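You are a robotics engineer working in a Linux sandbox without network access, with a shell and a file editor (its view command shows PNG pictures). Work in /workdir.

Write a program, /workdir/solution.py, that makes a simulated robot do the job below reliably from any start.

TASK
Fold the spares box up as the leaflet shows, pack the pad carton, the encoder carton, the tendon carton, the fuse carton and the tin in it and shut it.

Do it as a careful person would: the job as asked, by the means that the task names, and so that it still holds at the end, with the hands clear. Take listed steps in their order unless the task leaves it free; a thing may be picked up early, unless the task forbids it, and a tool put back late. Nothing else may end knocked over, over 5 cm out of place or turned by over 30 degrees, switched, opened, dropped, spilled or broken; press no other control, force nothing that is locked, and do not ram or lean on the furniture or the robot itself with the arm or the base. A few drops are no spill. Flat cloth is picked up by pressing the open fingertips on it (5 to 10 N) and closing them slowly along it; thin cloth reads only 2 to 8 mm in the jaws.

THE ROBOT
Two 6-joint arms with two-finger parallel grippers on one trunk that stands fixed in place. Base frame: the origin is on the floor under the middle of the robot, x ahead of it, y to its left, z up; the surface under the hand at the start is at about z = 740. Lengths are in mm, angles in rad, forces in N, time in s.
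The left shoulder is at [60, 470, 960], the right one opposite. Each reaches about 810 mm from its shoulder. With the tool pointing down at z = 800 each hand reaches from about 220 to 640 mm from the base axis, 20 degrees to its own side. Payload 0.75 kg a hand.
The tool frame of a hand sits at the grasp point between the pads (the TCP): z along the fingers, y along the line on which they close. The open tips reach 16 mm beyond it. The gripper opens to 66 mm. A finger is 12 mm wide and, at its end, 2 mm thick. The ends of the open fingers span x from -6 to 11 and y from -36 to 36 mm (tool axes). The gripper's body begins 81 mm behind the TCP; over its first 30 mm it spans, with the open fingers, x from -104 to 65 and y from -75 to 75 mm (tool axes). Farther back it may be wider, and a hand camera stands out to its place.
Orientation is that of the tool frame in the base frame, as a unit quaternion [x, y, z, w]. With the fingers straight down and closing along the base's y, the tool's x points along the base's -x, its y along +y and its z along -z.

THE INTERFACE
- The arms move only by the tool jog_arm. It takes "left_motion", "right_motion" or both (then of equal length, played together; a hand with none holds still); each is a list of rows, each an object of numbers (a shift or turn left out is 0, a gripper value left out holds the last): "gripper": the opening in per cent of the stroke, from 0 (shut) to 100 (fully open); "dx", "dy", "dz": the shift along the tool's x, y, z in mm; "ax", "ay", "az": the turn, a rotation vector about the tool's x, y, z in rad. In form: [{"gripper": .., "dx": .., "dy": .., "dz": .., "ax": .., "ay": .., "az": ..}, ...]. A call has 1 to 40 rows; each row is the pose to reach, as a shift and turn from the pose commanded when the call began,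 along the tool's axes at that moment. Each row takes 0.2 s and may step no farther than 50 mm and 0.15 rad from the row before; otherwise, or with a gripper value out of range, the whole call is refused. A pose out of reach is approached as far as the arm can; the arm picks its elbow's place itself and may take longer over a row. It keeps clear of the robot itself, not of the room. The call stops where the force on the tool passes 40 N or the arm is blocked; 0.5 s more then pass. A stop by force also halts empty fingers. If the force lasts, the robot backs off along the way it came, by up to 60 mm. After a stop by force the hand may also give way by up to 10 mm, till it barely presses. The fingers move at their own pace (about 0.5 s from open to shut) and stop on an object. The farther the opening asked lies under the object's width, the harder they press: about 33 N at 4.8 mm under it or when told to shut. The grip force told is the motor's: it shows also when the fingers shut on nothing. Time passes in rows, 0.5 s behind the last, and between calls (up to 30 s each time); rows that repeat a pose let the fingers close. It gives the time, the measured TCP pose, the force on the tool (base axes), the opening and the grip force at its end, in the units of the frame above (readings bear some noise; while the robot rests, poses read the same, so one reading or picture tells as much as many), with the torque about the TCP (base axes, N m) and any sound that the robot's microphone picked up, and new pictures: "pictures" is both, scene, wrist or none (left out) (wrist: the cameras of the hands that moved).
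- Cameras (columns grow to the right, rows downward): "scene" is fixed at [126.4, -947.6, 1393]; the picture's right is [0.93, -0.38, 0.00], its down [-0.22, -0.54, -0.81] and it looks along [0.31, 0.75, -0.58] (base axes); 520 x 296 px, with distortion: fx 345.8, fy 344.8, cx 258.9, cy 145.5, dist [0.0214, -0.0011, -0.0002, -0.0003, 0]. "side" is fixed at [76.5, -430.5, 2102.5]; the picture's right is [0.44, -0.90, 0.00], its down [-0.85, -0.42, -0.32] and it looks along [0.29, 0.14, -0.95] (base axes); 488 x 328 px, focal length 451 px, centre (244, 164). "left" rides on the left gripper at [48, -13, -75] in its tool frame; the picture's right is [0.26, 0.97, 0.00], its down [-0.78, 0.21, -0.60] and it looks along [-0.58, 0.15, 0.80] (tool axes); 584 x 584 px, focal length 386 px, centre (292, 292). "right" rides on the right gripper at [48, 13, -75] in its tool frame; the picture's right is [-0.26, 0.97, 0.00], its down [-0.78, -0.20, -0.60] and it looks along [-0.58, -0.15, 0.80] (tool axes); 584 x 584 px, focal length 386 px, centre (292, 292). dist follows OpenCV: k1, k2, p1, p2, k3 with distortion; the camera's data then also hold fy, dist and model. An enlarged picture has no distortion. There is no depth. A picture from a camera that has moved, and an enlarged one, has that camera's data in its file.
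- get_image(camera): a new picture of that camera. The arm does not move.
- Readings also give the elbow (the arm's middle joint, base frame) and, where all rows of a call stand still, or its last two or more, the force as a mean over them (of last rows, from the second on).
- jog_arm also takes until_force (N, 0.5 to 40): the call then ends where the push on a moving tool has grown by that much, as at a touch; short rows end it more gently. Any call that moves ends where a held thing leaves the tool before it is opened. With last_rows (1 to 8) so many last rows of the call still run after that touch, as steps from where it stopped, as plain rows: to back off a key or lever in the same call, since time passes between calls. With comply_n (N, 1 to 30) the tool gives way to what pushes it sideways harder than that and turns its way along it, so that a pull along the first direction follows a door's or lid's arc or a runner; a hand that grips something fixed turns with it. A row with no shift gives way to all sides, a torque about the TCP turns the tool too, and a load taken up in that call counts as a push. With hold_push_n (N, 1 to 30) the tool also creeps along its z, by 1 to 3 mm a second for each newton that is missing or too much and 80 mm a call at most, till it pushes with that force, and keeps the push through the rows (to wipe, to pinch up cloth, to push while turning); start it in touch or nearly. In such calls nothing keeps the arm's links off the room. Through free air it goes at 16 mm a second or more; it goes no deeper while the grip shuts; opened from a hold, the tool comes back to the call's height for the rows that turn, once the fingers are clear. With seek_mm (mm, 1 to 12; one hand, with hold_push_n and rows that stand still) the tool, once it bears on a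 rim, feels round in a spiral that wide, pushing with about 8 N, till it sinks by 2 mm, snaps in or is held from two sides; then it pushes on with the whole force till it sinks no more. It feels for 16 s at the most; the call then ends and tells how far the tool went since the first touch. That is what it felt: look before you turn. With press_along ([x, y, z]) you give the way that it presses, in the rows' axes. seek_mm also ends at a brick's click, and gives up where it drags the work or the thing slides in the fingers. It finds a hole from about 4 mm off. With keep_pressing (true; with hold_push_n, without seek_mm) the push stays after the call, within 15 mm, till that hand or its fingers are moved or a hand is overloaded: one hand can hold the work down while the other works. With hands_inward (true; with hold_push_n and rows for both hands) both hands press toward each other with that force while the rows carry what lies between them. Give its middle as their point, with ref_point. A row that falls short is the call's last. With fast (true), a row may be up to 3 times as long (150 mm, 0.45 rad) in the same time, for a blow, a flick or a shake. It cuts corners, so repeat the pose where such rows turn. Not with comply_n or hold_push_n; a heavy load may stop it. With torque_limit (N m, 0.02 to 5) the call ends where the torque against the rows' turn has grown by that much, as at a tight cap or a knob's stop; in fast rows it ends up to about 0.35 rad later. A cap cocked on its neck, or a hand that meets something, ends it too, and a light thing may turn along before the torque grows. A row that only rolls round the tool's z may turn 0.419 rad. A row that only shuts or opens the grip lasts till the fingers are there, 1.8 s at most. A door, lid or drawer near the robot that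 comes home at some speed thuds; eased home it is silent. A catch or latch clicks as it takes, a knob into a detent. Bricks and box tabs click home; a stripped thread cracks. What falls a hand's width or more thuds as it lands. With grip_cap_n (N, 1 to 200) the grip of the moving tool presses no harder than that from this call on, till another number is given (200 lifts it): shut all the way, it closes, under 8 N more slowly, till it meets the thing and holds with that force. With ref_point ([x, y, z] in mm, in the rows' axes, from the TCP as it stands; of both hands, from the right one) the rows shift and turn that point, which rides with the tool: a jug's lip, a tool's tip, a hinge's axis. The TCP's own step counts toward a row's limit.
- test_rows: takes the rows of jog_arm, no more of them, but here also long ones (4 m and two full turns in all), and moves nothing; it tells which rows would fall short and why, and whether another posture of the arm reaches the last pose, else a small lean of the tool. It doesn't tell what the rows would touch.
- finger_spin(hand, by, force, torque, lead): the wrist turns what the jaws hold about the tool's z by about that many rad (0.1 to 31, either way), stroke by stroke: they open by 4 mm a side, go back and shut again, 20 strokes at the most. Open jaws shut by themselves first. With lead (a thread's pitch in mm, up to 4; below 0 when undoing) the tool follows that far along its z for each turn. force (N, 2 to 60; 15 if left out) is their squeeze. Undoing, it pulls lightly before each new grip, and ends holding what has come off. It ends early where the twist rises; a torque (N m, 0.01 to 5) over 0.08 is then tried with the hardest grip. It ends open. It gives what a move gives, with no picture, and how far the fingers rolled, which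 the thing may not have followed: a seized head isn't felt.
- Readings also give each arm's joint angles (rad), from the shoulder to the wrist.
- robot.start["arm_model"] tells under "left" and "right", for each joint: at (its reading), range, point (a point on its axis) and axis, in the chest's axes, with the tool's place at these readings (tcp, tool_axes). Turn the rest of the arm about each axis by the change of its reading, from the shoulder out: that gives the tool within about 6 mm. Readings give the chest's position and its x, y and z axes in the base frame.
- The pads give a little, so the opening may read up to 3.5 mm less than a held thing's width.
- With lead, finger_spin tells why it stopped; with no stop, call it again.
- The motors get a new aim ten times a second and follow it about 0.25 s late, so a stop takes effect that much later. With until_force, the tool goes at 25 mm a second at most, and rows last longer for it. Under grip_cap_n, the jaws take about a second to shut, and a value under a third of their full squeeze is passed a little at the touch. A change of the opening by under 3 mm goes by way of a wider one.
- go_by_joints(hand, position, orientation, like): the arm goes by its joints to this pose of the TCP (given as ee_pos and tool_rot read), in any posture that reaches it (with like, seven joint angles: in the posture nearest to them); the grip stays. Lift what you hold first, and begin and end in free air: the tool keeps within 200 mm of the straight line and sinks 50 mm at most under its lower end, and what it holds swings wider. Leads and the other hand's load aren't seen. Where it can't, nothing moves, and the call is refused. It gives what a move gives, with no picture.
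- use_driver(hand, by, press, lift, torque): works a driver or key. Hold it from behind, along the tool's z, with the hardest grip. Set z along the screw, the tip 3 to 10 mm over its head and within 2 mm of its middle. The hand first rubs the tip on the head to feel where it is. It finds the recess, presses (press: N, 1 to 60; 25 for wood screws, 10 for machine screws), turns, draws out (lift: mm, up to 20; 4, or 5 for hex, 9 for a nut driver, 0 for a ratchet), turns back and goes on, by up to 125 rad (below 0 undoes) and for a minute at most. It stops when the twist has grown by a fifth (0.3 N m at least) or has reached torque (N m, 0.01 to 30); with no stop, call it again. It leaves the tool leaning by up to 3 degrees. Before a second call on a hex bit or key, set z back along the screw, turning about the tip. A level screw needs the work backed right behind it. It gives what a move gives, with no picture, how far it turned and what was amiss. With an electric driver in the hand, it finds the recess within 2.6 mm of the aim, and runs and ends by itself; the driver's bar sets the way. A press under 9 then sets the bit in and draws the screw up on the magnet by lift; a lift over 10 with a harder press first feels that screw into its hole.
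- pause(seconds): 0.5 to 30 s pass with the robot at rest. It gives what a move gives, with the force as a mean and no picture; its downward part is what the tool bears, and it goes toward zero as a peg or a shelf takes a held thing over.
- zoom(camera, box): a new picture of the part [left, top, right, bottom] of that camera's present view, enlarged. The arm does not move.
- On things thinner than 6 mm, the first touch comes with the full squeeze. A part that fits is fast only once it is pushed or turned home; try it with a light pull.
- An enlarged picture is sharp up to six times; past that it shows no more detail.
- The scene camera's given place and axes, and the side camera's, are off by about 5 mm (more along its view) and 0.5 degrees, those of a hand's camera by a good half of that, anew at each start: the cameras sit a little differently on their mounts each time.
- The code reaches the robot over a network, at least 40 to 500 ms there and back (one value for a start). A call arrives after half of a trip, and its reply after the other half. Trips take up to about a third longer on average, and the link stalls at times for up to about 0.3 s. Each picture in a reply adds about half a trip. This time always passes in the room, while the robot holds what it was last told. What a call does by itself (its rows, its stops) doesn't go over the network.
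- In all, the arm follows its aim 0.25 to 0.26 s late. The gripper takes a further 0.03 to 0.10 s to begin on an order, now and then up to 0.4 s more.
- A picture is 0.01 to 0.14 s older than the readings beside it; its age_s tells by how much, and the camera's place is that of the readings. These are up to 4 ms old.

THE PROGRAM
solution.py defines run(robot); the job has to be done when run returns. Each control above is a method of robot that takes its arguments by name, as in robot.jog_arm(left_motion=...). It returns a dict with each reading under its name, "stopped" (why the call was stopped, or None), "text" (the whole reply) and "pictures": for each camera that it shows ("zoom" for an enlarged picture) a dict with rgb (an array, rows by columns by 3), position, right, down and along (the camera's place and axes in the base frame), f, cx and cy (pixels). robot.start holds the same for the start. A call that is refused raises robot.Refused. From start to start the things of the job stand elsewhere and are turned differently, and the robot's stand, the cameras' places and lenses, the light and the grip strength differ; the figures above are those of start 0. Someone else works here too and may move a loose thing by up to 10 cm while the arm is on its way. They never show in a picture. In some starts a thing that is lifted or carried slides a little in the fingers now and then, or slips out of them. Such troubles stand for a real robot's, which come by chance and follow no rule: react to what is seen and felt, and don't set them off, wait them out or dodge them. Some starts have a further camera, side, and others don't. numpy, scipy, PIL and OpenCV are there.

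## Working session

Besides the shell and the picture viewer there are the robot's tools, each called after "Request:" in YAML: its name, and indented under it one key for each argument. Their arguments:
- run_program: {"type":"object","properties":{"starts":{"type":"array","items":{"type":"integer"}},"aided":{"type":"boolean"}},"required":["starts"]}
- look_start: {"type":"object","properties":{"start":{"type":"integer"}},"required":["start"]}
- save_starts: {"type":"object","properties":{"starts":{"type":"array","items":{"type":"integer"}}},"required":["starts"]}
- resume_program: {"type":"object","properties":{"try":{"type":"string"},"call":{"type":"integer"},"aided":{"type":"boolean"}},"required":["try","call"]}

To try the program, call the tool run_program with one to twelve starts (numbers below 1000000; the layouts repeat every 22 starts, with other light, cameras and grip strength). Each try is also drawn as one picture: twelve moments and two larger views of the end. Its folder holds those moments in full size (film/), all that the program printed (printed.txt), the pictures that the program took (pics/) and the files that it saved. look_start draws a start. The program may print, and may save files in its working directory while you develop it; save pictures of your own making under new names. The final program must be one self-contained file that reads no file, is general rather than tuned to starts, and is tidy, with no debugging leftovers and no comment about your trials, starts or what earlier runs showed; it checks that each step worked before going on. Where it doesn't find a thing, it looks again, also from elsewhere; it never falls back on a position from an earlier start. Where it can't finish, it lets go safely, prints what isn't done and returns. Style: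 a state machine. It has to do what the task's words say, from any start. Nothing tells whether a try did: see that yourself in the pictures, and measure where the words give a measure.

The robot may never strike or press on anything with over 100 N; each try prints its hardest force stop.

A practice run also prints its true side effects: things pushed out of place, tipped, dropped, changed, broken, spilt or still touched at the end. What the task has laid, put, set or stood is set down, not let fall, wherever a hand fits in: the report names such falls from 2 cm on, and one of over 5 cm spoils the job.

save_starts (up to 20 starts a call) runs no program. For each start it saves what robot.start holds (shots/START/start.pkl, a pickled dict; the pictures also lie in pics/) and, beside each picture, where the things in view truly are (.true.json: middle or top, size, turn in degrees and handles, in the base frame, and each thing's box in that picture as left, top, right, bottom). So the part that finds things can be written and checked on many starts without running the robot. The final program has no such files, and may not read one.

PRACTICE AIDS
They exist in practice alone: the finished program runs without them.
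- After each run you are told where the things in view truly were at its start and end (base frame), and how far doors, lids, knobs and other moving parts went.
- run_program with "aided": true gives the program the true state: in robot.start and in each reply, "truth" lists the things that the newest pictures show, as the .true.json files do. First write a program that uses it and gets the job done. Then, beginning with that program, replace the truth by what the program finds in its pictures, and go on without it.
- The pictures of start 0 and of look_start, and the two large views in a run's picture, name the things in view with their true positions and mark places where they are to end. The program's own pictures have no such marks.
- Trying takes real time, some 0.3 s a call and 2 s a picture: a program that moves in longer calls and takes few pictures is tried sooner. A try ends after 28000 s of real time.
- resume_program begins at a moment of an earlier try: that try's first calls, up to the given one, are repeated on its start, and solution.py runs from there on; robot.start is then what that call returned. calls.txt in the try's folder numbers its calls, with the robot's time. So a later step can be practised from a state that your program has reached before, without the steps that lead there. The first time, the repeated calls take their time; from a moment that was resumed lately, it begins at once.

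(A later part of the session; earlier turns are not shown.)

```bash
cd /workdir; cat ex/lib1.py; cat build.py; cat b; cat src/z_dev.py
```

```text
def begin(g):
    st=g.robot.start; L,R,w=g.left,g.right,g.world
    vs=[View(st['pictures']['scene']),View(st['pictures']['right'],R),View(st['pictures']['left'],L)]
    w.x[:3],sc=find_blank(vs)
    for v in vs: g.observe([v])
    g.travel({L:g.rest(L)}); g.calibrate(R,7); g.fly(R,g.rest(R)); g.calibrate(L,6); g.fly(L,g.rest(L))
    say((w.x[:3]-truebox(g))*[1,1,57],np.degrees(L.zero),np.degrees(R.zero)); snap(g,'cal')

def look(g,arm,tag=''):
    s=where(g,arm); v=g.view(arm); say(tag,s,'\n     ',angles(g,False)); return v

def crease(g,name,station):
    """frame on the table under the crease: y = way out, z up"""
    _,point,way,_=PANELS[name]; along=np.cross(way,Z)
    return g.world.box@pose(point*(1,1,0)+np.abs(along)*station,np.column_stack([along,way,Z]))

def hand(C,y,z,lean,roll,finger=0.0):
    """lean>0: body leans inward (-y); finger: the point given is this far inward of the middle"""
    h=hand_pose((0,y,z),vec(0,sind(lean),-cosd(lean)),Y)
    return C@shifted(h,h[:3,1]*finger)@turn(Z,roll)


TN={('side',1):'left side',('side',-1):'right side','inner':'inner wall','rim':'wall top','front':'front wall','back':'back wall','lid':'lid','flap':'lid flap',('wing',1):'left lid wing',('wing',-1):'right lid wing',
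    ('ear',1,1):'left front ear',('ear',-1,1):'right front ear',('ear',1,-1):'left back ear',('ear',-1,-1):'right back ear'}
def now(g,name): return g.robot.truth.get(TN[name],{}).get('now',0)
def sync(g):
    """dev: take the creases from truth"""
    for n in CREASES: g.world.expect(n,now(g,n),0.3)

def pinch(g,arm,name,W,station,roll,phi,top,a=11,F=15,cap=12,final=None,bias=2,hold=0):
    C=crease(g,name,station); w=g.world
    def S(t,o,cmd=None,f=F,z=0,b=0):
        return (hand(C,-a,2.5+z+2*max(0,sind(t)),t,roll,o/2),o if cmd is None else cmd,-Z*f-C[:3,1]*b,carry(C,(0,-a,2.5)))
    reach=a+W*cosd(phi)+0.087*W*sind(phi); op=min(66,reach+4); t0=-3.2 if phi<4 else 0
    g.fly(arm,arm.solve(S(0,op,z=75)[0]),op); w.loosen(3); sync(g); g.observe([g.view(arm)]); C=crease(g,name,station)
    g.move(arm,[S(t0,op,z=10)[0]]); g.settle(arm,1.5,2)
    g.follow(arm,[S(t0,op,z=z,f=f) for z,f in ((6,0),(3,0),(1,0),(0,F/3),(0,F*2/3))])
    g.follow(arm,[S(t0,o,op-9) for o in (op-2,op-4,op-4)],grip_cap_n=cap); tell(g,arm,'shut')
    e=arm.width; a=e/2-(np.linalg.inv(C)@arm.pose)[1,3]; h=max(0,W*sind(phi)-2)
    def width(t):
        f=np.linspace(0,150,151); E=np.c_[a+W*cosd(f),W*sind(f)]; ww=np.sqrt(np.maximum((E**2).sum(1)-h*h,1)); th=np.degrees(np.arctan2(E[:,1],E[:,0])-np.arctan2(h,ww))
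        return np.interp(t,th,ww)
    ts=np.r_[t0+np.cumsum([0.5,0.5,0.7,1,1.5,2]),np.arange(t0+9,top,3.),top]
    low=width(top)-width(0)+e-6
    for part in np.array_split(ts,2):
        g.follow(arm,[S(t,width(t)-width(0)+e,low,f=F*np.interp(t,[5,30],[1,0.4]),b=bias) for t in part]); tell(g,arm,'%.0f'%part[-1])
    if final is not None:
        g.follow(arm,[S(top,o) for o in np.r_[np.arange(arm.width-4,final+3,-4),final,final]]); tell(g,arm,'final')
    if hold: g.call('pause',seconds=hold); tell(g,arm,'held')
    o=arm.width; o2=min(66,o+(8 if phi<20 else 25))
    g.follow(arm,[S(top,o,o+4,f=F/3),S(top,o,o+4,f=F/6,z=1),S(top,o+4,o+4,f=0,z=3),S(top,o2,z=8,f=0),S(top*0.8,o2,z=20,f=0)])
    g.move(arm,[S(top/2,66,z=55)[0],S(0,66,z=75)[0]],opening=66,grip_cap_n=200); tell(g,arm,'up')
    return now(g,name)

def stand(g,arm,name,W,station,roll,phi,top,hold=0):
    """grasp a partly raised panel, letting it stand up in the jaws, and fold it over to top"""
    w=g.world; C=crease(g,name,station); h=W*sind(phi)-2; edge=W*cosd(phi)+1.25*sind(phi)
    over=lambda z: hand(C,edge+6,z,0,roll,-33)
    g.fly(arm,arm.solve(over(80)),66); w.loosen(3); sync(g); g.observe([g.view(arm)]); C=crease(g,name,station)
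    g.move(arm,[over(14)]); g.move(arm,[over(4)],speed=30)
    steps=[]
    for f in np.r_[phi,phi,np.arange(phi+2,50,4),55,62,70,80,90]:
        o=h/np.tan(np.radians(min(f,89.9)))+2.5/sind(f)-0.087*h*(f<80); zt=W*sind(f)-h+2.5; yb=W*cosd(f)+1.25
        steps.append((hand(C,yb,zt,0,roll,-max(o,2.5)/2),o if f<80 else 0))
    k=len(steps)//2
    g.follow(arm,steps[:k],grip_cap_n=200); g.follow(arm,steps[k:]+steps[-1:]); tell(g,arm,'raised')
    r=W-h; H=lambda f,z=0: hand(C,r*cosd(f),1.25+r*sind(f)+z,f-90,roll)
    for t in np.linspace(90,top,3)[1:]:
        g.move(arm,[H(f) for f in np.linspace(t-(top-90)/2,t,5)],free=False,spin=0.35)
    for k in range(int(np.ceil(hold/30))): g.call('pause',seconds=min(hold,30))
    tell(g,arm,'held')
    g.move(arm,[H(f) for f in np.linspace(top,85,8)],free=False,spin=0.5)
    g.grip(arm,55); g.move(arm,[shifted(H(90),Z*55)]); tell(g,arm,'free')
    return now(g,name)

def relook(g,arm,d=8):
    g.world.loosen(d); v=g.view(arm); sync(g); m=g.observe([v]); say('   look',m,(g.world.x[:3]-truebox(g))*[1,1,57])

def shift(g,arm,name,roll,target,station=0):
    w=g.world; C=crease(g,name,station); phi=now(g,name); y=45*cosd(phi)
    g.fly(arm,arm.solve(hand(C,y,85,0,roll)),50); relook(g,arm); C=crease(g,name,station)
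    g.move(arm,[hand(C,y,14,0,roll)],speed=70); g.follow(arm,[(hand(C,y*k,14,0,roll),o) for k,o in ((1,30),(.7,15),(.3,0),(0,0),(0,0))]); tell(g,arm,'got')
    w.x[:3]=target; C=crease(g,name,station); g.move(arm,[hand(C,0,15,0,roll)],speed=60,spin=0.2); g.settle(arm,2,2); tell(g,arm,'moved')
    g.grip(arm,55); g.move(arm,[hand(C,0,85,0,roll)]); relook(g,arm)

def ear(g,arm,s,e,top,r=36,z=22):
    w=g.world; name=('ear',s,e); phi=now(g,('side',s))
    def H(f,z,out=0,roll=0,pitch=0):
        T=hand_pose((81.4*s+out*s,(83.2+r)*e,z),vec(0,-e*sind(pitch),-cosd(pitch)),X)@turn(Z,roll)
        return w.box@turn(Z,np.radians(f)*s*e,vec(81.4*s,83.2*e,0))@T
    best=None
    for pitch in (0,-12,-20):
        for roll in (0,np.pi):
            qs=[arm.ik(H(f,z,0,roll,pitch)) for f in np.linspace(0,top,8)]+[arm.ik(H(0,85,8,roll,pitch))]
            if all(q is not None for q in qs) and np.abs(np.diff(np.array(qs[:8])[:,5])).max()<1:
                c=np.abs(np.array(qs)[:,5]).max()+abs(pitch)
                if best is None or c<best[0]: best=(c,roll,pitch)
    _,roll,pitch=best; out=40*cosd(phi); K=lambda f,z,o=0: H(f,z,o,roll,pitch)
    g.fly(arm,arm.solve(K(0,85,out)),45); relook(g,arm)
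    g.move(arm,[K(0,z,out)],speed=70); g.follow(arm,[(K(0,z,out*k),o) for k,o in ((1,30),(.7,15),(.3,0),(0,0),(0,0))]); tell(g,arm,f'got {roll:.0f} {pitch}')
    for a,b in ((0,top/2),(top/2,top)):
        g.move(arm,[K(f,z) for f in np.linspace(a,b,8)],speed=50,spin=0.6,free=False); tell(g,arm,'%.0f'%b)
    g.call('pause',seconds=3); g.move(arm,[K(f,z) for f in np.linspace(top,0.6*top,5)],speed=50,spin=0.6,free=False)
    g.grip(arm,25); g.move(arm,[K(0.6*top,90)]); tell(g,arm,'free')

def wall(g,arm,n,W,station,roll,a=11,top=135):
    phi=now(g,n)
    for k in range(4):
        if phi>18: break
        phi=pinch(g,arm,n,W,station,roll,phi,44,a=a,F=15 if phi<4 else 11,cap=12 if phi<4 else 10,hold=3)
    return stand(g,arm,n,W,station,roll,phi,top,hold=3)

def over(g,arm,name,W,station,roll,phi,top,a=None,r=24,F=6,hold=3):
    """one finger pins the parent, the other pushes the raised panel over"""
    w=g.world; C=crease(g,name,station); a=a or W-5
    def S(t,o,f=F,z=0,b=0):
        return (hand(C,-a,2.5+z+2*max(0,sind(t)),t,roll,o/2),o,-Z*(f+b),carry(C,(0,-a+o*cosd(t)*b/(f+b+1e-6),2.5)))
    def state(f,t):
        d=vec(cosd(f),sind(f)); n=vec(sind(f),-cosd(f)); root=vec(a,-1.25-2*sind(t))+1.25*n; c=vec(cosd(t),sind(t)); up=vec(-sind(t),cosd(t))
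        edge=root+W*d; k=-(root@up)/(d@up) if d@up>0.05 else W
        return max(edge@c-0.087*max(0,edge@up),(root+np.clip(k,0,W)*d)@c)
    def tilt(f):
        p=vec(a+r*cosd(f)+1.25*sind(f),-2+r*sind(f)-1.25*cosd(f)); return np.degrees(np.arctan2(p[1],p[0]))
    t0=max([t for t in np.arange(0,tilt(100),1.) if state(phi,t)<60]+[0]); 
    g.fly(arm,arm.solve(S(t0,66,z=80)[0]),66); relook(g,arm,3); C=crease(g,name,station)
    g.move(arm,[S(t0,66,z=55)[0],S(t0,66,z=10)[0]],speed=70)
    g.follow(arm,[S(t0,66,z=z,f=f) for z,f in ((6,0),(3,0),(1,0),(0,F/2),(0,F))]); tell(g,arm,'down t0=%.0f need %.0f'%(t0,state(phi,t0)))
    fs=np.linspace(phi,top,14); ts=[t0+(tilt(f)-t0)*min(1,i/9) for i,f in enumerate(fs)]
    steps=[S(t0,62.5)]+[S(t,state(f,t),b=max(0,-cosd(f))*5) for f,t in zip(fs,ts)]
    g.follow(arm,steps[:8]); tell(g,arm,'%.0f'%fs[6]); g.follow(arm,steps[8:]+steps[-1:]*int(hold*5)); tell(g,arm,'%.0f t=%.0f o=%.0f'%(top,ts[-1],steps[-1][1]))
    g.follow(arm,[S(t,state(f,t)+1) for f,t in zip(fs[::-2],ts[::-2])]+[S(t0,66)]+[S(t0,66,z=z,f=f) for z,f in ((0,F/2),(1,0),(4,0),(8,0))]); g.move(arm,[S(t0,66,z=80)[0]]); tell(g,arm,'up')
    return now(g,name)

def lean_pose(B,point,toward,lean,roll=0):
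    """fingers leaning `lean` degrees with the body toward `toward`; roll 0: camera below"""
    along=-Z*cosd(lean)-toward*sind(lean)
    return B@hand_pose(vec(*point),along,np.cross(along,toward*cosd(lean)-Z*sind(lean)))@turn(Z,roll)

def hold(g,arm,point,toward,lean,roll=0,F=11,opening=0):
    T=lean_pose(g.world.box,(*point,2.5+5*sind(lean)),toward,lean,roll); p=T[:3,3]
    g.fly(arm,arm.solve(shifted(T,Z*85)),opening); g.move(arm,[shifted(T,Z*10)],speed=90)
    g.follow(arm,[(shifted(T,Z*z),opening,-Z*f,p) for z,f in ((6,0),(3,0),(1,0),(0,F/3),(0,F*2/3),(0,F))]); tell(g,arm,'hold')

def unhold(g,arm):
    T=arm.pose; g.follow(arm,[(shifted(T,Z*z),arm.opening,-Z*f,T[:3,3]) for z,f in ((0,5),(1,0),(4,0))]); g.move(arm,[shifted(T,Z*85)])

def sweep(g,arm,s,e,roll,top=145,lean=20,rho=42,z=27):
    w=g.world
    def S(al,z=z):
        u=81.4-rho*sind(al)-1.25*max(0,-cosd(al)); v=83.2+rho*cosd(al)+6; o=min(66,np.interp(al,[90,125],[103,83])-u) if al>90 else 66
        return lean_pose(w.box,(s*(u+o/2),e*v,z),e*Y,lean,roll),o
    g.fly(arm,arm.solve(S(-45,85)[0]),66); relook(g,arm,3)
    g.move(arm,[S(-45)[0]],speed=90)
    g.follow(arm,[S(al) for al in np.linspace(-45,90,14)]); tell(g,arm,'90')
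    g.follow(arm,[S(al) for al in np.linspace(95,top,9)]+[S(top)]*15); tell(g,arm,'top')
    g.follow(arm,[S(al) for al in np.linspace(top,65,8)]); g.move(arm,[S(65,90)[0]]); tell(g,arm,'up')

def relook(g,arm,d=8):
    v=g.view(arm); g.world.x[:3]=truebox(g)+(3.5,1,0); g.world.loosen(2); sync(g); m=g.observe([v]); say('   look',int(m[0]),int(m[1]),(g.world.x[:3]-truebox(g))*[1,1,57])

def on(g,name,angles,G): return folded(angles,g.world.box)[name]@G
def grip_on(name,r,station,roll,pitch=0):
    _,point,way,_=PANELS[name]
    return hand_pose(point+way*r+np.abs(np.cross(way,Z))*station,-way,-Z)@turn(Y,np.radians(pitch))@turn(Z,roll)

def grab(g,arm,name,W,station,roll,phi,lean=25):
    w=g.world; C=crease(g,name,station); h=min(24,(W*sind(phi)+0.25)/cosd(lean))
    def width(f): al=90-lean-f; return h*np.tan(np.radians(al))+2.5*cosd(al)
    def B(f,o,out=0,z=0):
        y,zz=vec(W*cosd(f),1.25+W*sind(f))-h*vec(sind(lean),cosd(lean))+1.25*vec(cosd(lean),-sind(lean))
        return hand(C,y+out,zz+z,-lean,roll,-o/2)
    o0=min(66,width(phi)+20); out=h*sind(lean)+6
    g.fly(arm,arm.solve(B(phi,o0,out,75)),o0); relook(g,arm); C=crease(g,name,station)
    g.move(arm,[B(phi,o0,out,14)]); g.move(arm,[B(phi,o0,out,3),B(phi,o0,2,2)],speed=30); tell(g,arm,'under')
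    os=np.linspace(o0,width(phi),4)[1:]
    g.follow(arm,[(B(phi,o,0,-0.5),o) for o in os]+[(B(phi,os[-1],0,-0.5),0)]*2,grip_cap_n=10); tell(g,arm,'pinched')
    g.follow(arm,[(B(f,width(f)),0) for f in np.r_[np.linspace(phi,90-lean,10)[1:],[90-lean]*3]],grip_cap_n=200); tell(g,arm,'raised')
    if not 1<arm.width<5: raise Trouble('missed')
    return grip_on(name,W-h,station,roll)

def ear(g,arm,s,e,top,pitch,roll,r=44,z=32):
    w=g.world; phi=now(g,('side',s))
    def K(f,z,out=0):
        T=hand_pose((81.4*s+out*s,(83.2+r)*e,z),vec(0,e*sind(pitch),-cosd(pitch)),X)@turn(Z,roll)
        return w.box@turn(Z,np.radians(f)*s*e,vec(81.4*s,83.2*e,0))@T
    out=42*cosd(phi)
    g.fly(arm,arm.solve(K(0,85,out)),45); relook(g,arm)
    g.move(arm,[K(0,z,out)],speed=70); g.follow(arm,[(K(0,z,out*k),o) for k,o in ((1,30),(.7,15),(.3,0),(0,0),(0,0))]); tell(g,arm,f'got')
    for a,b in ((0,top/2),(top/2,top)):
        g.move(arm,[K(f,z+0.5) for f in np.linspace(a,b,8)],speed=50,spin=0.6,free=False); tell(g,arm,'%.0f'%b)
    g.call('pause',seconds=3); g.move(arm,[K(f,z) for f in np.linspace(top,0.6*top,5)],speed=50,spin=0.6,free=False)
    g.grip(arm,25); g.move(arm,[K(0.6*top,90)]); tell(g,arm,'free')

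def devmove(g,arm,name,to):
    t=g.robot.truth[name]; d=rot(Z*np.radians(t['yaw']))@Y; p=vec(*t['centre'][:2],TABLE+5)+(3,1,0)
    T=pick(arm,hand_pose(p,-Z,d)); g.fly(arm,arm.solve(shifted(T,Z*70)),66); g.move(arm,[T]); g.grip(arm,0); tell(g,arm,'item')
    U=T.copy(); U[:2,3]=to; g.move(arm,[shifted(T,Z*50),shifted(U,Z*50),shifted(U,Z*1)]); g.grip(arm,66); g.move(arm,[shifted(U,Z*80)])


def rollover(g,L,R,roll=0,f1=80,zb=22,stage=0):
    follow=lambda a,st,**k: g.follow(a,st,loose=True,**k)
    w=g.world; C=crease(g,'front',0)
    def A(f1,psi,r=38,F=0,most=46):
        f2=np.interp(f1+psi,[225,270],[8,75]); f3=psi-f2
        a=carry(folded({'front':f1,'rim':f2,'inner':f3})['inner'],(0,144.4+r,0))[1:]-(86.6,0)
        b=vec(1.25+(zb-1.25)/np.tan(np.radians(f1)),zb); d=b-a
        lean=np.clip(np.degrees(np.arctan2(-d[1],d[0])),0,most); o=min(66,d@vec(cosd(lean),-sind(lean))) if lean>0 else d[0]
        if lean==most: o=min(66,(a[1]-zb)/sind(most))
        T=hand(C,a[0],a[1],-lean,roll,o/2)
        return T,o,-Z*F,T[:3,3]
    p1,psi=now(g,'front'),now(g,'inner')+now(g,'rim')
    if stage<1:
        T=A(p1-14,psi,r=36)[0]; g.move(L,[shifted(T,C[:3,1]*25+Z*25),T],opening=66); tell(g,L,'outside')
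        follow(L,[A(f,psi,r=36) for f in np.linspace(p1-8,f1,8)]); tell(g,L,'f1')
        follow(L,[A(f1,p) for p in np.linspace(psi+5,80,8)]); tell(g,L,'psi=80')
        follow(L,[A(f1,p) for p in np.linspace(85,105,5)]); tell(g,L,'psi=105')
    follow(L,[A(f1,p) for p in np.linspace(118,130,3)]); tell(g,L,'psi=130'); g.view(L)
    snap(g,'psi130')
    unhold(g,R); g.fly(R,g.rest(R)); tell(g,L,'alone')
    follow(L,[A(f,p,F=2) for f,p in zip(np.linspace(f1,85,5),np.linspace(134,150,5))]); tell(g,L,'psi=150')
    follow(L,[A(f,p,F=3) for f,p in zip(np.linspace(86,88,5),np.linspace(153,165,5))]); tell(g,L,'psi=165'); g.view(L)
    follow(L,[A(f,p,F=4) for f,p in zip(np.linspace(88,90,5),np.linspace(168,180,5))]); tell(g,L,'psi=180'); say(heard(g))
    T=hand(C,-3.4,14,0,roll); follow(L,[(T,o,-Z*4,T[:3,3]) for o in (6,4,4,4)]); tell(g,L,'shut'); say(heard(g)); g.view(L)
    snap(g,'squeezed')
    g.grip(L,40); g.move(L,[shifted(T,Z*70)]); tell(g,L,'free'); g.view(L)

def heard(g): return [l for l in g.reply['text'].split('\n') if not l.startswith(('left','right','chest','time'))]

def fold(g,arm,name,W,station,roll,phi,top,lean=25,F=0):
    G=grab(g,arm,name,W,station,roll,phi,lean); C=crease(g,name,station)
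    r=(G[:3,3]-PANELS[name][1])@PANELS[name][2]
    def S(f,t,o,cmd=None,F=0,z=0):
        T=hand(C,r*cosd(f)+1.25*sind(f),1.25+r*sind(f)-1.25*cosd(f)+z,t,roll,-o/2); return T,o if cmd is None else cmd,-Z*F,T[:3,3]
    g.follow(arm,[S(f,f-90,2.5,0) for f in np.linspace(90-lean,132,14)[1:]]); tell(g,arm,'132')
    g.follow(arm,[S(f,t,o) for f,t,o in zip((133,134,135,136,137,138,139),(41,36,29,22,15,8,0),(8,12,16,20,25,30,34))],loose=True); tell(g,arm,'upright')
    g.follow(arm,[S(f,0,34,F=F*k) for f,k in zip(np.linspace(141,top,6),np.linspace(0,1,6))]+[S(top,0,34,F=F)]*14,loose=True); tell(g,arm,'top')
    g.follow(arm,[S(f,0,34) for f in np.linspace(top,top*0.58,8)],loose=True); g.move(arm,[S(top*0.58,0,34,z=55)[0]]); tell(g,arm,'up')
    return now(g,name)

def over2(g,arm,name,W,station,roll,phi,top,back=0,a=48,r=22,F=5,hold=3):
    C=crease(g,name,station)
    def S(t,o,f=F,z=0,b=0,bk=0):
        p=carry(C,(0,-a,2.5)); up=folded({'back':bk},g.world.box)['back']@np.linalg.inv(g.world.box)
        return (shifted(hand(C,-a,2.5+z+2*max(0,sind(t)),t,roll,o/2),carry(up,p)-p),o,-Z*(f+b),carry(C,(0,-a+o*cosd(t)*b/(f+b+1e-6),2.5)))
    def state(f,t):
        d=vec(cosd(f),sind(f)); n=vec(sind(f),-cosd(f)); root=vec(a,-1.25-2*sind(t))+1.25*n; c=vec(cosd(t),sind(t)); up=vec(-sind(t),cosd(t))
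        edge=root+W*d; k=-(root@up)/(d@up) if d@up>0.05 else W
        return max(edge@c-0.087*max(0,edge@up),(root+np.clip(k,0,W)*d)@c) if f<140 else np.hypot(*(root+r*d))
    def tilt(f):
        p=vec(a+r*cosd(f)+1.25*sind(f),-1+r*sind(f)-1.25*cosd(f)+np.interp(f,[160,175],[0,1.5])); return np.degrees(np.arctan2(p[1],p[0]))
    t0=max([t for t in np.arange(0,tilt(100),1.) if state(phi,t)<61]+[0])
    g.fly(arm,arm.solve(S(t0,66,z=80,bk=back)[0]),66); relook(g,arm,3); C=crease(g,name,station)
    g.move(arm,[S(t0,66,z=55,bk=back)[0],S(t0,66,z=8,bk=back)[0]]+[S(t0,66,z=8,bk=b)[0] for b in np.linspace(back,0,4)[1:]],speed=70)
    g.follow(arm,[S(t0,66,z=z,f=f) for z,f in ((6,0),(3,0),(1,0),(0,F/2),(0,F))]); tell(g,arm,'down t0=%.0f need %.0f'%(t0,state(phi,t0)))
    fs=np.linspace(phi,top,14); ts=[t0+(tilt(f)-t0)*min(1,i/7) for i,f in enumerate(fs)]
    steps=[S(t0,62.5)]+[S(t,state(f,t),f=F*np.interp(f,[130,160],[1,0.2]),b=max(0,-cosd(f))*3) for f,t in zip(fs,ts)]
    g.follow(arm,steps[:8]); tell(g,arm,'%.0f'%fs[6]); g.follow(arm,steps[8:]+steps[-1:]*int(hold*5)); tell(g,arm,'%.0f t=%.0f o=%.0f'%(top,ts[-1],steps[-1][1]))
    g.follow(arm,[S(t,state(f,t)+1) for f,t in zip(fs[::-2],ts[::-2])]+[S(t0,66)]+[S(t0,66,z=z,f=f) for z,f in ((0,F/2),(1,0),(4,0),(8,0))])
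    g.move(arm,[S(t0,66,z=8,bk=b)[0] for b in np.linspace(0,back,4)[1:]]+[S(t0,66,z=80,bk=back)[0]]); tell(g,arm,'up')
    return now(g,name)

def shut(g,back,d=40,lean=50):
    L,R,w=g.left,g.right,g.world
    def P(b,l,dist,off,lean):
        p=carry(folded({'back':b,'lid':l})['lid'],(0,-137.5-dist,-off)); return lean_pose(w.box,p,-Y,lean,np.pi)
    def K(b,gap=0):
        T=P(b,0,163.8,0,np.interp(b,[15,40],[40,lean])); return shifted(T,T[:3,2]*20-T[:3,0]*(12+gap))
    g.fly(R,R.solve(shifted(K(back,15),vec(0,-30,50))),0); g.move(R,[K(back,15)]); tell(g,R,'under')
    for part in np.array_split(np.linspace(back,88,9),3): g.move(R,[K(b) for b in part],speed=70,free=False); tell(g,R,'b%d'%part[-1])
    g.move(R,[P(88,0,120,8,lean),P(90,0,d,5,lean)],speed=70,free=False); tell(g,R,'low'); g.view(); snap(g,'low')
    for part in ((10,20,30),(38,46,54),(60,66,72),(76,80,84)):
        g.move(R,[P(90,l,d,3,lean-l*0.3) for l in part],speed=25,spin=0.3,free=False); g.view(); tell(g,R,'l%d'%part[-1]); say(heard(g))
        if part[-1]==54:
            snap(g,'hooked'); g.grip(L,20); T=L.aimed; g.move(L,[shifted(T,-T[:3,2]*50),shifted(T,vec(0,130,70))]); tell(g,L,'away')
    snap(g,'nearly')
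    g.move(R,[P(90,87,130,2,15)],speed=50,free=False); tell(g,R,'front'); say(heard(g))
    T=P(90,90,130,1,15); g.follow(R,[(T,0,-Z*f,T[:3,3]) for f in (1,3,5)+(5,)*15]); tell(g,R,'pressed'); say(heard(g)); snap(g,'pressed')
    unhold(g,R); g.view(); tell(g,R,'free'); say(heard(g)); g.call('pause',seconds=5); tell(g,R,'later')

def clamp(g,arm,s=-1,v=68,lean=35,roll=np.pi):
    T=lean_pose(g.world.box,(81.4*s,v,33),Y,lean,roll)
    g.move(arm,[shifted(T,Z*60)],opening=30); g.move(arm,[T],speed=60); g.grip(arm,0); tell(g,arm,'clamp')

SLOT={'pad carton':(-34,-40,40,0),'tendon carton':(-34,33,36,0),'encoder carton':(28,-50,42,0),'tin':(28,1,43,0),'fuse carton':(28,43,50,1)}
def devpack(g,arm,name):
    t=g.robot.truth[name]; u,v,wd,long=SLOT[name]; p=vec(*t['centre'][:2],TABLE+5)+(3,1,0); best=None
    yaws=np.arange(0,360,15) if name=='tin' else t['yaw']+90*long+vec(0,180)
    for lean in (0,10,-10,20,-20,28,-28):
        for yaw in yaws:
            for flip in (0,180):
                H=hand_pose((0,0,0),-Z,Y)@turn(Y,np.radians(lean))
                T=pose(p,rot(Z*np.radians(yaw)))@H; U=g.world.box@pose((u,v,8.5),rot(Z*np.radians(90+flip)))@H
                qs=[arm.ik(shifted(A,Z*z),0.1) for A in (T,U) for z in (0,75)]
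                if all(q is not None for q in qs):
                    c=abs(lean)+5*abs(qs[0][5]-qs[2][5])+max(0,np.linalg.norm(arm.chain(qs[2])[2][3]-arm.shoulder)-560)
                    if best is None or c<best[0]: best=(c,T,U,lean)
    if best is None: say('no way',name); return
    _,T,U,lean=best; g.fly(arm,arm.solve(shifted(T,Z*75)),66); g.move(arm,[T]); g.grip(arm,0); tell(g,arm,name+' %d'%lean)
    g.move(arm,[shifted(T,Z*75)]); g.fly(arm,arm.solve(shifted(U,Z*75))); g.move(arm,[shifted(U,Z*6)]); g.settle(arm,1.5,2); g.move(arm,[U],speed=30); g.grip(arm,arm.width+10); tell(g,arm,'set'); g.move(arm,[shifted(U,Z*75)])

def rollfor(arm,f):
    c=[(np.abs([q[5] for q in qs]).max(),r) for r in (0,np.pi) for qs in [[arm.ik(T) for T in f(r)]] if all(q is not None for q in qs)]
    return min(c)[1]

def lidpt(b,l,d,off=0,f=0,r=None):
    F=folded({'back':b,'lid':l,'flap':f})
    return carry(F['lid'],(0,-137.5-d,-off))[1:] if r is None else carry(F['flap'],(0,-301.3-r,-off))[1:]

def shovel(g,back):
    L,R,w=g.left,g.right,g.world
    def A(p,lean,o,roll): return hand(crease(g,'back',0),-86.7-p[0],p[1],-lean,roll,o/2),o
    def K(b,gap,roll):
        lean=np.interp(b,[15,40],[42,50]); p=lidpt(b,0,163.8)+20*vec(sind(lean),-cosd(lean))+(11+gap)*vec(-cosd(lean),-sind(lean))
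        return A(p,lean,np.interp(b,[35,70],[0,66]),roll)
    end=lambda r: A(lidpt(90,57,55),41,66,r)
    roll=rollfor(R,lambda r:[K(b,0,r)[0] for b in (back,60,88)]+[end(r)[0]]); say('roll',roll)
    T=K(back,12,roll)[0]; g.fly(R,R.solve(shifted(T,vec(0,-30,50))),0); g.move(R,[T]); tell(g,R,'under')
    for part in np.array_split(np.linspace(back,86,24),3): g.follow(R,[K(b,0,roll) for b in part]); tell(g,R,'b%d'%part[-1])
    g.move(R,[A(lidpt(88,0,120,4),50,66,roll)[0],A(lidpt(90,0,53,2),50,66,roll)[0]],speed=60,free=False); g.view(); tell(g,R,'low'); snap(g,'low')
    for part in ((8,16,24),(32,40,46,52,57)):
        g.move(R,[A(lidpt(90,l,55,0),np.interp(l,[30,57],[50,41]),66,roll)[0] for l in part],speed=30,free=False); g.view(); tell(g,R,'l%d'%part[-1])
    snap(g,'hooked')

def tuck(g):
    L,R,w=g.left,g.right,g.world; C=crease(g,'front',0)
    def V(l,f,roll,gap=0,d=134,r=20,F=0):
        a=lidpt(90,l,d); b=lidpt(90,l,0,gap,f,r); e=b-a; lean=np.degrees(np.arctan2(-e[1],e[0])); o=np.linalg.norm(e)
        T=hand(C,a[0]-86.6,a[1],-lean,roll,o/2); return T,o
    def A(l,lean,o,roll,d=134,F=0):
        a=lidpt(90,l,d); T=hand(C,a[0]-86.6,a[1],-lean,roll,o/2); return T,o,-Z*F,carry(w.box,(0,*a))
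    roll=rollfor(L,lambda r:[A(40,0,66,r)[0],V(62,60,r)[0],V(80,105,r)[0],A(92,10,66,r)[0]]); say('roll',roll)
    g.move(L,[shifted(L.aimed,vec(0,40,20)),shifted(L.aimed,vec(0,50,110))]); tell(g,L,'off'); g.fly(L,L.solve(A(38,20,66,roll)[0]),66); g.view(L); tell(g,L,'above')
    g.move(L,[A(l,lean,66,roll)[0] for l,lean in ((48,15),(56,12),(64,12))],speed=50,free=False); g.view(); tell(g,L,'on lid')
    g.follow(L,[V(64,60,roll,gap) for gap in (12,8,4,0)]+[V(l,f,roll) for l,f in zip(np.linspace(64,70,10),np.linspace(64,106,10))],loose=True); g.view(); tell(g,L,'folded')
    g.follow(L,[V(l,f,roll) for l,f in zip(np.linspace(71,80,8),np.linspace(106,102,8))],loose=True); g.view(); tell(g,L,'in'); snap(g,'in')
    T,o=V(80,102,roll); lean=np.degrees(np.arccos(-T[2,2]))
    g.follow(L,[A(80,a,b,roll) for a,b in zip(np.linspace(lean,10,6),np.linspace(o,60,6))],loose=True); tell(g,L,'opened')
    g.follow(L,[A(l,10,60,roll,F=F) for l,F in zip(np.linspace(81,91,8),np.linspace(0,3,8))]+[A(91,10,60,roll,F=3)]*5,loose=True); g.view(); tell(g,L,'down'); say(heard(g)); snap(g,'down')
    g.move(R,[shifted(R.aimed,vec(0,-40,40)),shifted(R.aimed,vec(0,-100,100))]); tell(g,R,'R off')
    unhold(g,L); g.view(); tell(g,L,'free'); g.call('pause',seconds=20); g.view(L); tell(g,L,'later')
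#!/usr/bin/env python3
"""build.py [experiment.py [snapshot.pkl]] -> solution.py"""
import sys,glob,base64,zlib
s=''.join(open(f).read().rstrip('\n')+'\n\n\n' for f in sorted(glob.glob('/workdir/src/[a-y]_*.py')))
if len(sys.argv)>1:
    s+=open('/workdir/src/z_dev.py').read()+open(sys.argv[1]).read()
    s+='\nSNAP = '+(repr(base64.b64encode(zlib.compress(open(sys.argv[2],'rb').read()))) if len(sys.argv)>2 else 'None')+'\n'
open('/workdir/solution.py','w').write(s.rstrip('\n')+'\n'); compile(s,'s','exec'); print(len(s.splitlines()),'lines')
#!/bin/bash
# ./b ex/p.py [run call]
cd /workdir; cat ex/lib1.py $1 > /tmp/ex.py
if [ -n "$2" ]; then ./build.py /tmp/ex.py $(ls runs/$2*/snap_$(printf %03d $3)_*.pkl | head -1); else ./build.py /tmp/ex.py; fi
# ---------------------------------------------------------------- DEV ONLY
import pickle, base64, zlib, traceback, time as _time
np.set_printoptions(suppress=True, linewidth=200, precision=1)

def say(*a):
    with open('say.txt', 'a') as f: print(*a, file=f)

class Spy:
    def __init__(s, robot, n0=0):
        s._r = robot; s.start = robot.start; s.Refused = robot.Refused; s.n = n0; s.log = []; s.truth = {}; s.rig = None
        s.note(robot.start)
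    def note(s, r):
        s.fresh = {t['name'].replace('spares box ', ''): t for t in r.get('truth') or []}
        s.truth.update(s.fresh)
    def __getattr__(s, name):
        f = getattr(s._r, name)
        def g(**kw):
            r = f(**kw); s.n += 1; s.note(r)
            st = {a.name: dict(goal=a.goal.copy(), zero=a.zero.copy(), told=a.told, drive=a.drive.copy(), bias=a.bias.copy()) for a in (s.rig.left, s.rig.right)} if s.rig else None
            s.log.append((s.n, name, {k: (len(v) if k.endswith('motion') else v) for k, v in kw.items()}, r, st, s.rig.world.x.copy() if s.rig else None))
            if r.get('stopped'): say('  STOP', s.n, r['stopped'])
            return r
        return g

def freeze(rig):
    import copy
    d = {k: v for k, v in rig.__dict__.items() if k not in ('robot', 'reply', 'left', 'right', 'world')}
    return copy.deepcopy(dict(n=rig.robot.n, own=d, left=rig.left.__dict__, right=rig.right.__dict__, world=rig.world.__dict__, start=rig.robot.start0))

def snap(rig, label):
    pickle.dump(freeze(rig), open(f'snap_{rig.robot.n:03d}_{label}.pkl', 'wb')); say(f'== snap {rig.robot.n} {label} t={rig.reply.get("time_s")}')

def make(robot, cls):
    st = pickle.loads(zlib.decompress(base64.b64decode(SNAP))) if SNAP else None
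    spy = Spy(robot, st['n'] if st else 0)
    if st:
        now = spy.start; spy.start = st['start']
    spy.start0 = {k: v for k, v in spy.start.items() if k not in ('truth', 'text')}
    spy.start0['pictures'] = {k: dict(p, rgb=np.zeros_like(p['rgb'])) for k, p in spy.start['pictures'].items()}
    rig = cls(spy); spy.rig = rig
    if st:
        rig.__dict__.update(st['own']); rig.left.__dict__.update(st['left']); rig.right.__dict__.update(st['right']); rig.world.__dict__.update(st['world'])
        rig.reply = now; w = rig.world
        if len(w.x) == 52:
            w.x = np.insert(w.x, 16, 0); w.cov = np.insert(np.insert(w.cov, 16, 0, 0), 16, 0, 1); w.cov[16, 16] = 1e-6
            w.reset(17, np.radians(-1.7), np.radians(0.08)); z = w.x[17:23].copy(); rig.left.goal = rig.left.goal + z - rig.left.zero; rig.left.zero = z
        for a in (rig.left, rig.right): a.read(now)
    return rig

def truebox(rig):
    b = rig.robot.truth['spares box']; return vec(b['centre'][0], b['centre'][1], wrap(np.radians(b['yaw'] + 180)))

def angles(rig, look=True):
    if look: rig.call('get_image', camera='scene')
    f = rig.robot.fresh; b = f.get('spares box', {})
    return ' '.join(f"{k}={t['now']}" for k, t in f.items() if 'now' in t and abs(t['now']) > 0.5) + f" | box {b.get('centre')} {b.get('yaw')} tilt {b.get('tilt')}"

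def where(rig, arm):
    B = np.linalg.inv(rig.world.box); p = B @ arm.pose; a = B @ arm.aimed
    return f"{rig.robot.n} {arm.name[0]} at {p[:3, 3]} aim {a[:3, 3]} rot {np.degrees(rotvec(p[:3, :3] @ a[:3, :3].T))} w={arm.width} F={rig.reply.get(arm.name + '_contact_force')}"

def run(robot):
    rig = make(robot, globals().get('Job', Rig))
    try: experiment(rig)
    except Exception: say('\n'.join(l for l in traceback.format_exc().split('\n') if '~~' not in l and '^^' not in l)[-700:])
    finally:
        snap(rig, 'end')
        pickle.dump(rig.robot.log, open('log.pkl', 'wb'))

def finger(B, point, along, across, opening, side=1):
    """hand pose such that the finger on the `side` of `across` has its tip (inner edge) at point; box frame"""
    h = hand_pose(vec(*point), along, across)
    return B @ shifted(h, -h[:3, 1] * side * opening / 2)

def pick(arm, T, near=None):
    """T or T rolled by 180"""
    c = [(t, arm.ik(t)) for t in (T, T @ turn(Z, np.pi))]
    c = [(t, q) for t, q in c if q is not None]
    return min(c, key=lambda c: abs(c[1][5]))[0]

def zoom(g, arm, point, k=4):
    """zoom of the hand camera about a base-frame point"""
    v = View(g.robot.start['pictures'][arm.name], None); a0 = Arm(g.robot.start, arm.name)
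    m = g.world.x[World.MOUNT[arm.name]]
    v.frame = arm.pose @ np.linalg.inv(a0.pose) @ v.given @ pose(m[:3], rot(m[3:]))
    h = 292 / k; x, y = np.clip(v.project(point), h, 584 - h)
    g.call('zoom', camera=arm.name, box=[float(x - h), float(y - h), float(x + h), float(y + h)])


def tell(g, arm, tag=''):
    B = np.linalg.inv(g.world.box); p = B @ arm.pose; a = B @ arm.aimed; r = g.reply
    say(f"{g.robot.n} {tag} at {p[:3, 3]} d {(p - a)[:3, 3]} r {np.degrees(rotvec(p[:3, :3] @ a[:3, :3].T))} w={arm.width} g={r.get(arm.name + '_grasp_force')} F={np.linalg.norm(r.get(arm.name + '_contact_force', 0)):.0f} |", angles(g, False))
```

```bash
cd /workdir; cat old/src1/e_rig.py; for f in p13 p14_rimpress p16 p20 p21 p22; do echo "## $f"; cat ex/$f.py; done; cat tools/lay.py tools/lib.py tools/ov.py
```

```text
# ---------------------------------------------------------------- hands and eyes together

HULL = np.array([(0, 35, 0), (0, -35, 0), (0, 75, -97), (0, -75, -97), (-108, 25, -97), (-108, -25, -97),
                 (65, 35, -80), (65, -35, -80), (65, 0, -130), (-108, 0, -140)], float)   # the hand's corners


class Rig(Hands):
    """The hands, with their cameras and what these have told of the box."""

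    def __init__(self, robot):
        super().__init__(robot)
        self.world = World()

    def other(self, arm):
        return self.left if arm is self.right else self.right

    def view(self, arm=None):
        """A new picture from a hand's camera, or from the scene's."""
        camera = arm.name if arm else "scene"
        view = View(self.call("get_image", camera=camera)["pictures"][camera], arm)
        self.world.aim(view)
        return view

    def observe(self, views):
        result = self.world.observe(views)
        for arm in (self.left, self.right):
            zero = self.world.x[World.ZERO[arm.name]].copy()
            arm.goal, arm.zero = arm.goal + zero - arm.zero, zero
        return result

    def travel(self, goals, opening=None, **options):
        """Sweeps arms by their joints to {arm: joints}."""
        self.play({arm: [(step, arm.opening if opening is None else opening, np.zeros(6)) for step in arm.sweep(arm.goal, q)]
                   for arm, q in goals.items()}, **options)

    def rest(self, arm):
        """The joints at which an arm waits, high up on its own side."""
        side = np.sign(arm.shoulder[1])
        return arm.ik(hand_pose((330, 400 * side, 960), -Z, Y))

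    def aloft(self, arm, q):
        """Whether the hand is well clear of the table's things, the leaflet and the other arm there."""
        x, y, z = (carry(arm.fk(q), HULL) - Z * TABLE).T
        return bool(np.all((z > 60) & (z > -y - 380) & (x < 560 + z / 4) & (x > 170) & (x + z > 340)
                           & (y * np.sign(arm.shoulder[1]) > -230)))

    def calibrate(self, arm, count):
        """Looks at the flat blank from those places that tell most about the arm's zeros."""
        world, rng, choices = self.world, np.random.default_rng(0), []
        model = View(self.robot.start["pictures"][arm.name], Arm(self.robot.start, arm.name))
        model.arm = arm
        edges = carry(world.box, np.concatenate([samples[0] for samples in SAMPLES.values()]))
        for _ in range(4000):
            along = unit(vec(*rng.uniform(-1, 1, 2), -1))
            axes = hand_pose((0, 0, 0), along, rot(Z * rng.uniform(-np.pi, np.pi)) @ Y)
            camera = axes @ model.mount
            sight = camera[:3, :3] @ unit(vec(0, -0.25, 1))
            q = arm.ik(shifted(axes, rng.choice(edges) - sight * rng.uniform(170, 300) - camera[:3, 3]), 0.2)
            if q is None or sight[2] > -0.55 or abs(q[3]) > 1.2 or abs(q[5]) > 2.3 or not self.aloft(arm, q):
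                continue
            model.motors = q - arm.zero
            world.aim(model)
            flat, panels, pixels, normals, _ = world.outline(model)
            seen = pixels[:, 1] < model.picture["cy"]
            jacobian = world.jacobian(model, world.placed(flat, panels), normals, panels)[seen]
            choices.append((q, jacobian.T @ np.linalg.solve(
                4 * np.eye(seen.sum()) + (jacobian[:, World.SHAKE] * SHAKE ** 2) @ jacobian[:, World.SHAKE].T,
                jacobian)))
            if len(choices) == 70:
                break
        kept = slice(0, World.SHAKE.start)
        known, chosen = np.linalg.inv(world.cov[kept, kept]), []
        while choices and len(chosen) < count:
            q, gain = choices.pop(np.argmax([np.linalg.slogdet(known + gain[kept, kept])[1] for _, gain in choices]))
            known += gain[kept, kept]
            chosen.append(q)
        while chosen:
            q = chosen.pop(np.argmin([np.abs((q - arm.goal) / JOINT_STEP).max() for q in chosen]))
            self.fly(arm, q)
            self.observe([self.view(arm)])

    def fly(self, arm, q, opening=None):
        """Sweeps to the joints q, lifting the hand on the way where it would come too low."""
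        for lift in (0, 40, 80, 120):
            path = arm.sweep(arm.goal, q)
            path = [step - np.sin(np.pi * (i + 1) / len(path)) * vec(0, lift / 400, 0, 0, 0, 0)
                    for i, step in enumerate(path)]
            if all(self.aloft(arm, step) for step in path[1:-1]):
                break
        self.play({arm: [(step, arm.opening if opening is None else opening, np.zeros(6)) for step in path]})


## p13
def experiment(g):
    L,R,w=g.left,g.right,g.world
    g.call('get_image',camera='right')
    G=grab(g,L,'inner',49.1,0,0,15)
    g.move(L,[on(g,'inner',{'inner':f},G) for f in np.linspace(60,45,3)],free=False,spin=0.4)
    T=L.aimed; g.follow(L,[(T,0,-Z*f,carry(w.box,(0,144,0))) for f in (2,4)]); tell(g,L,'holding'); snap(g,'held')
    ear(g,R,1,-1,150,5,np.pi); ear(g,R,-1,-1,150,5,0)
    ear(g,R,1,1,150,12,0); snap(g,'ears')
    hold(g,R,(0,-38),-Y,16,np.pi,F=8); snap(g,'anchored')
    g.move(L,[on(g,'inner',{'inner':f},G) for f in np.linspace(50,80,4)],free=False,spin=0.4)
    for part in ((0.05,0.1,0.2,0.3),(0.45,0.6,0.8,1)):
        g.move(L,[on(g,'inner',{'front':86*k,'inner':80-75*k},G) for k in part],free=False,speed=30,spin=0.3); tell(g,L,'lift')
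    g.call('pause',seconds=2); g.grip(L,40); T=L.aimed; g.move(L,[shifted(T,Z*35+w.box[:3,1]*35)]); g.view(L); tell(g,L,'released'); snap(g,'lifted')
    g.move(L,[hand(w.box,190,130,-40,0)])
    rollover(g,L,R)
## p14_rimpress
def experiment(g):
    L,R,w=g.left,g.right,g.world
    w.x[:3]=truebox(g)+(3.5,1.5,0); C=crease(g,'front',0)
    follow=lambda st,**k: g.follow(L,st,loose=True,**k)
    def S(z,o,F=0,cmd=None,p=20): T=turn(w.box[:3,1],np.radians(p),carry(C,(0,0,z)))@hand(C,1.25-o/2,z,0,0); return T,o if cmd is None else cmd,-Z*F,T[:3,3]
    T=lean_pose(w.box,(-58,84,57),-X,25,-np.pi/2); p=T[:3,3]
    g.fly(R,R.solve(shifted(T,Z*50+vec(-20,0,0))),0); g.move(R,[shifted(T,Z*15)],speed=60); g.settle(R,1.5,2); g.view(R)
    g.follow(R,[(shifted(T,Z*z),0,-Z*f,p) for z,f in ((8,0),(4,0),(2,0),(0,0),(0,2))]); tell(g,R,'touch'); say(heard(g))
    for F in (5,9,13):
        g.follow(R,[(shifted(T,-Z*3),0,-Z*F,p)]*3); tell(g,R,'press %d'%F); say(heard(g))
    g.view(R); snap(g,'pressed')
    follow([S(6,o) for o in (14,20,25,25)]); tell(g,L,'open')
    unhold(g,R); tell(g,R,'off'); follow([S(6,o) for o in (30,40,50,50)]); tell(g,L,'open'); g.view(L)
## p16
def experiment(g):
    L,R,w=g.left,g.right,g.world
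    for n,W,st in ((('wing',-1),43.8,-235),(('wing',1),43.8,-235),('flap',43,0)):
        T0=hand(crease(g,n,st),20,80,0,0); T=pick(R,T0); roll=0 if np.allclose(T,T0) else np.pi; say(n,roll)
        g.fly(R,R.solve(T)); relook(g,R)
        phi=wall(g,R,n,W,st,roll,a=14,top=120); snap(g,'stood')
        over(g,R,n,W,st,roll,phi,162,r=22); snap(g,'over')
## p20
def experiment(g):
    L,R,w=g.left,g.right,g.world; roll=np.pi
    C=crease(g,'flap',0); g.fly(R,R.solve(hand(C,20,85,0,roll)),50); relook(g,R)
    Cf=crease(g,'front',0); rl=rollfor(L,lambda r:[hand(Cf,-3.4,z,0,r) for z in (33,90)]); g.fly(L,L.solve(hand(Cf,-3.4,90,0,rl)),36); g.move(L,[hand(Cf,-3.4,33,0,rl)]); g.grip(L,0); tell(g,L,'anchor')
    G=grip_on('flap',22,0,roll); P=lambda b,l,f: on(g,'flap',{'back':b,'lid':l,'flap':f},G)
    g.move(R,[shifted(P(0,0,65),-P(0,0,65)[:3,2]*40),P(0,0,65)],speed=70,opening=30); g.grip(R,0); tell(g,R,'clamped')
    for part in ((10,20,30,40),(50,60,70)):
        g.move(R,[P(b,0,65-b*0.3) for b in part],speed=70,free=False); tell(g,R,'b')
    g.call('pause',seconds=2)
    g.move(R,[P(b,0,f) for b,f in ((55,52),(40,58),(26,60))],speed=70,free=False); g.grip(R,50); T=R.aimed; g.move(R,[shifted(T,-T[:3,2]*50)]); g.view(); tell(g,R,'free'); snap(g,'raised')
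    w.x[:3]=truebox(g)+(3.5,1,0)
    b=np.degrees(np.arcsin((g.robot.truth['lid']['centre'][2]-741)/133)); say(b)
    g.grip(L,36); g.move(L,[hand(Cf,-3.4,75,0,rl),hand(Cf,25,70,-40,rl)]); g.move(L,[hand(Cf,15,42,-40,rl),hand(Cf,4,40,-40,rl)],opening=0,speed=40); tell(g,L,'stop'); snap(g,'stop')
    shovel(g,b); tuck(g)
## p21
def experiment(g):
    L,R,w=g.left,g.right,g.world; C=crease(g,'front',0); w.x[:3]=truebox(g)+(3.5,1,0)
    def P(D,e,roll,lean=42): return hand(C,-173.3+D*cosd(e),52.3+D*sind(e),-lean,roll)
    def at(l,f,r=26):
        p=lidpt(90,l,0,2.5,f,r)-(-86.7,52.3); return np.hypot(*p),np.degrees(np.arctan2(p[1],p[0]))
    roll=rollfor(L,lambda r:[P(215,35,r),P(160,5,r),P(120,2,r,10)]); say(roll,at(55,60),at(64,60),at(66,108),at(80,104))
    D0,e0=at(62,60)
    g.move(L,[shifted(L.aimed,vec(0,40,20)),P(230,20,roll),P(D0+25,36,roll),P(D0,36,roll)]); g.settle(L); tell(g,L,'above')
    g.move(L,[P(D0,e,roll) for e in (30,25,e0)],speed=40,free=False); g.view(); tell(g,L,'on flap')
    for part in ((70,80),(90,100,110)):
        g.move(L,[P(*at(62,f),roll) for f in part],speed=20,free=False); g.view(); tell(g,L,'f%d'%part[-1])
    g.view(L); snap(g,'folded')
    g.move(L,[P(*at(l,110),roll) for l in (66,70,74,78)],speed=30,free=False); g.view(); tell(g,L,'in'); snap(g,'in')
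    T=L.aimed; g.move(L,[shifted(T,C[:3,1]*25+Z*3)],speed=25,free=False); g.view(L); tell(g,L,'off')
    g.move(L,[P(190,20,roll),P(140,22,roll,10)]); g.view(); tell(g,L,'over')
    g.move(L,[P(140,e,roll,10) for e in (12,6,2)],speed=40,free=False); T=P(140,0.5,roll,10); g.follow(L,[(T,0,-Z*f,T[:3,3]) for f in (1,2,4)+(4,)*25]); g.view(); tell(g,L,'down'); say(heard(g)); snap(g,'down')
    g.move(R,[shifted(R.aimed,vec(0,-40,40)),shifted(R.aimed,vec(0,-100,100))]); tell(g,R,'R off')
    unhold(g,L); g.view(); tell(g,L,'free'); g.fly(R,g.rest(R)); g.call('pause',seconds=20); g.view(L); g.view(); tell(g,L,'later')
## p22
def experiment(g):
    L,R,w=g.left,g.right,g.world; w.x[:3]=truebox(g)+(3.5,1,0); C=crease(g,'front',0)
    P=lambda v,z,lean=10: hand(C,v-86.6,z,-lean,0)
    g.move(L,[P(50,110)],opening=0); g.move(L,[P(50,60)],speed=40,free=False); T=P(50,54); g.follow(L,[(T,0,-Z*f,T[:3,3]) for f in (0,1,2,4)+(4,)*25]); g.view(); tell(g,L,'down'); say(heard(g))
    unhold(g,L); g.view(); tell(g,L,'free'); g.call('pause',seconds=10); g.view(); tell(g,L,'later')
    g.move(L,[P(50,60)],speed=40,free=False); g.follow(L,[(T,0,-Z*f,T[:3,3]) for f in (0,1,2,4)+(4,)*5]); g.view(); tell(g,L,'down')
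    Cb=crease(g,'back',0); K=lambda out,z: hand(Cb,out,z,-32,np.pi)
    g.fly(R,R.solve(K(40,90)),0); g.move(R,[K(12,40)]); g.move(R,[K(0,40)],speed=20,free=False); g.view(); tell(g,R,'back'); g.call('pause',seconds=5); say(heard(g))
    unhold(g,L); g.move(R,[K(20,40),K(40,90)]); g.view(); tell(g,L,'free'); g.fly(R,g.rest(R)); g.call('pause',seconds=30); g.view(L); g.view(); tell(g,L,'later')
exec(open('/workdir/tools/lib.py').read())
import json
def truth(S):
    out={}
    for f in glob.glob(f'/workdir/shots/{S}/pics/*.true.json'):
        for t in json.load(open(f))['things']: out[t['name']]=t
    return out
def start(S): return pickle.load(open(f'/workdir/shots/{S}/start.pkl','rb'))
import sys,time,pickle,glob,os; sys.path.insert(0,'/workdir/tools')
for _f in sorted(glob.glob('/workdir/src/[a-y]_*.py')): exec(compile(open(_f).read(),_f,'exec'))
import vis0
np.set_printoptions(suppress=True,linewidth=220,precision=2)
# ov.py RUN call [call...] : overlay of the model (state after the look) on pictures
import sys,pickle,glob
src=''.join(open(f).read()+'\n' for f in sorted(glob.glob('/workdir/src/[a-e]_*.py'))); exec(src)
run=glob.glob(f'/workdir/runs/{sys.argv[1]}*')[0]; log=pickle.load(open(run+'/log.pkl','rb')); st=pickle.load(open(sorted(glob.glob(run+'/snap_*'))[-1],'rb'))
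arms={k:Arm(st['start'],k) for k in ('left','right')}; want=[int(a) for a in sys.argv[2:]]; ims=[]
for i,(n,name,kw,r,S,x) in enumerate(log):
    for k,a in arms.items():
        if k+'_ee_pos' in r: a.read(r)
    if name=='get_image' and not want: print(n,kw['camera'],end='; ')
    if n in want:
        c=kw['camera']; v=View(r['pictures'][c],arms.get(c)); w=World(); w.x=log[min(i+1,len(log)-1)][5].copy(); w.x[47:]=0; w.aim(v)
        im=np.ascontiguousarray(v.rgb[...,::-1]); flat,panels,px,nr,mask=w.outline(v)
        for p in px: cv2.circle(im,tuple(np.clip(p,-9,999).astype(int)),1,(0,255,0),-1)
        cv2.putText(im,f'{n} {c}',(3,14),0,0.5,(0,255,255),1); ims.append(cv2.resize(im,(500,500*im.shape[0]//im.shape[1]),interpolation=cv2.INTER_AREA))
if ims:
    H=max(i.shape[0] for i in ims); ims=[np.pad(i,((0,H-i.shape[0]),(0,0),(0,0))) for i in ims]; c=min(3,len(ims))
    while len(ims)%c: ims.append(ims[0]*0)
    cv2.imwrite('/workdir/out/a.png',np.vstack([np.hstack(ims[i:i+c]) for i in range(0,len(ims),c)]))
```

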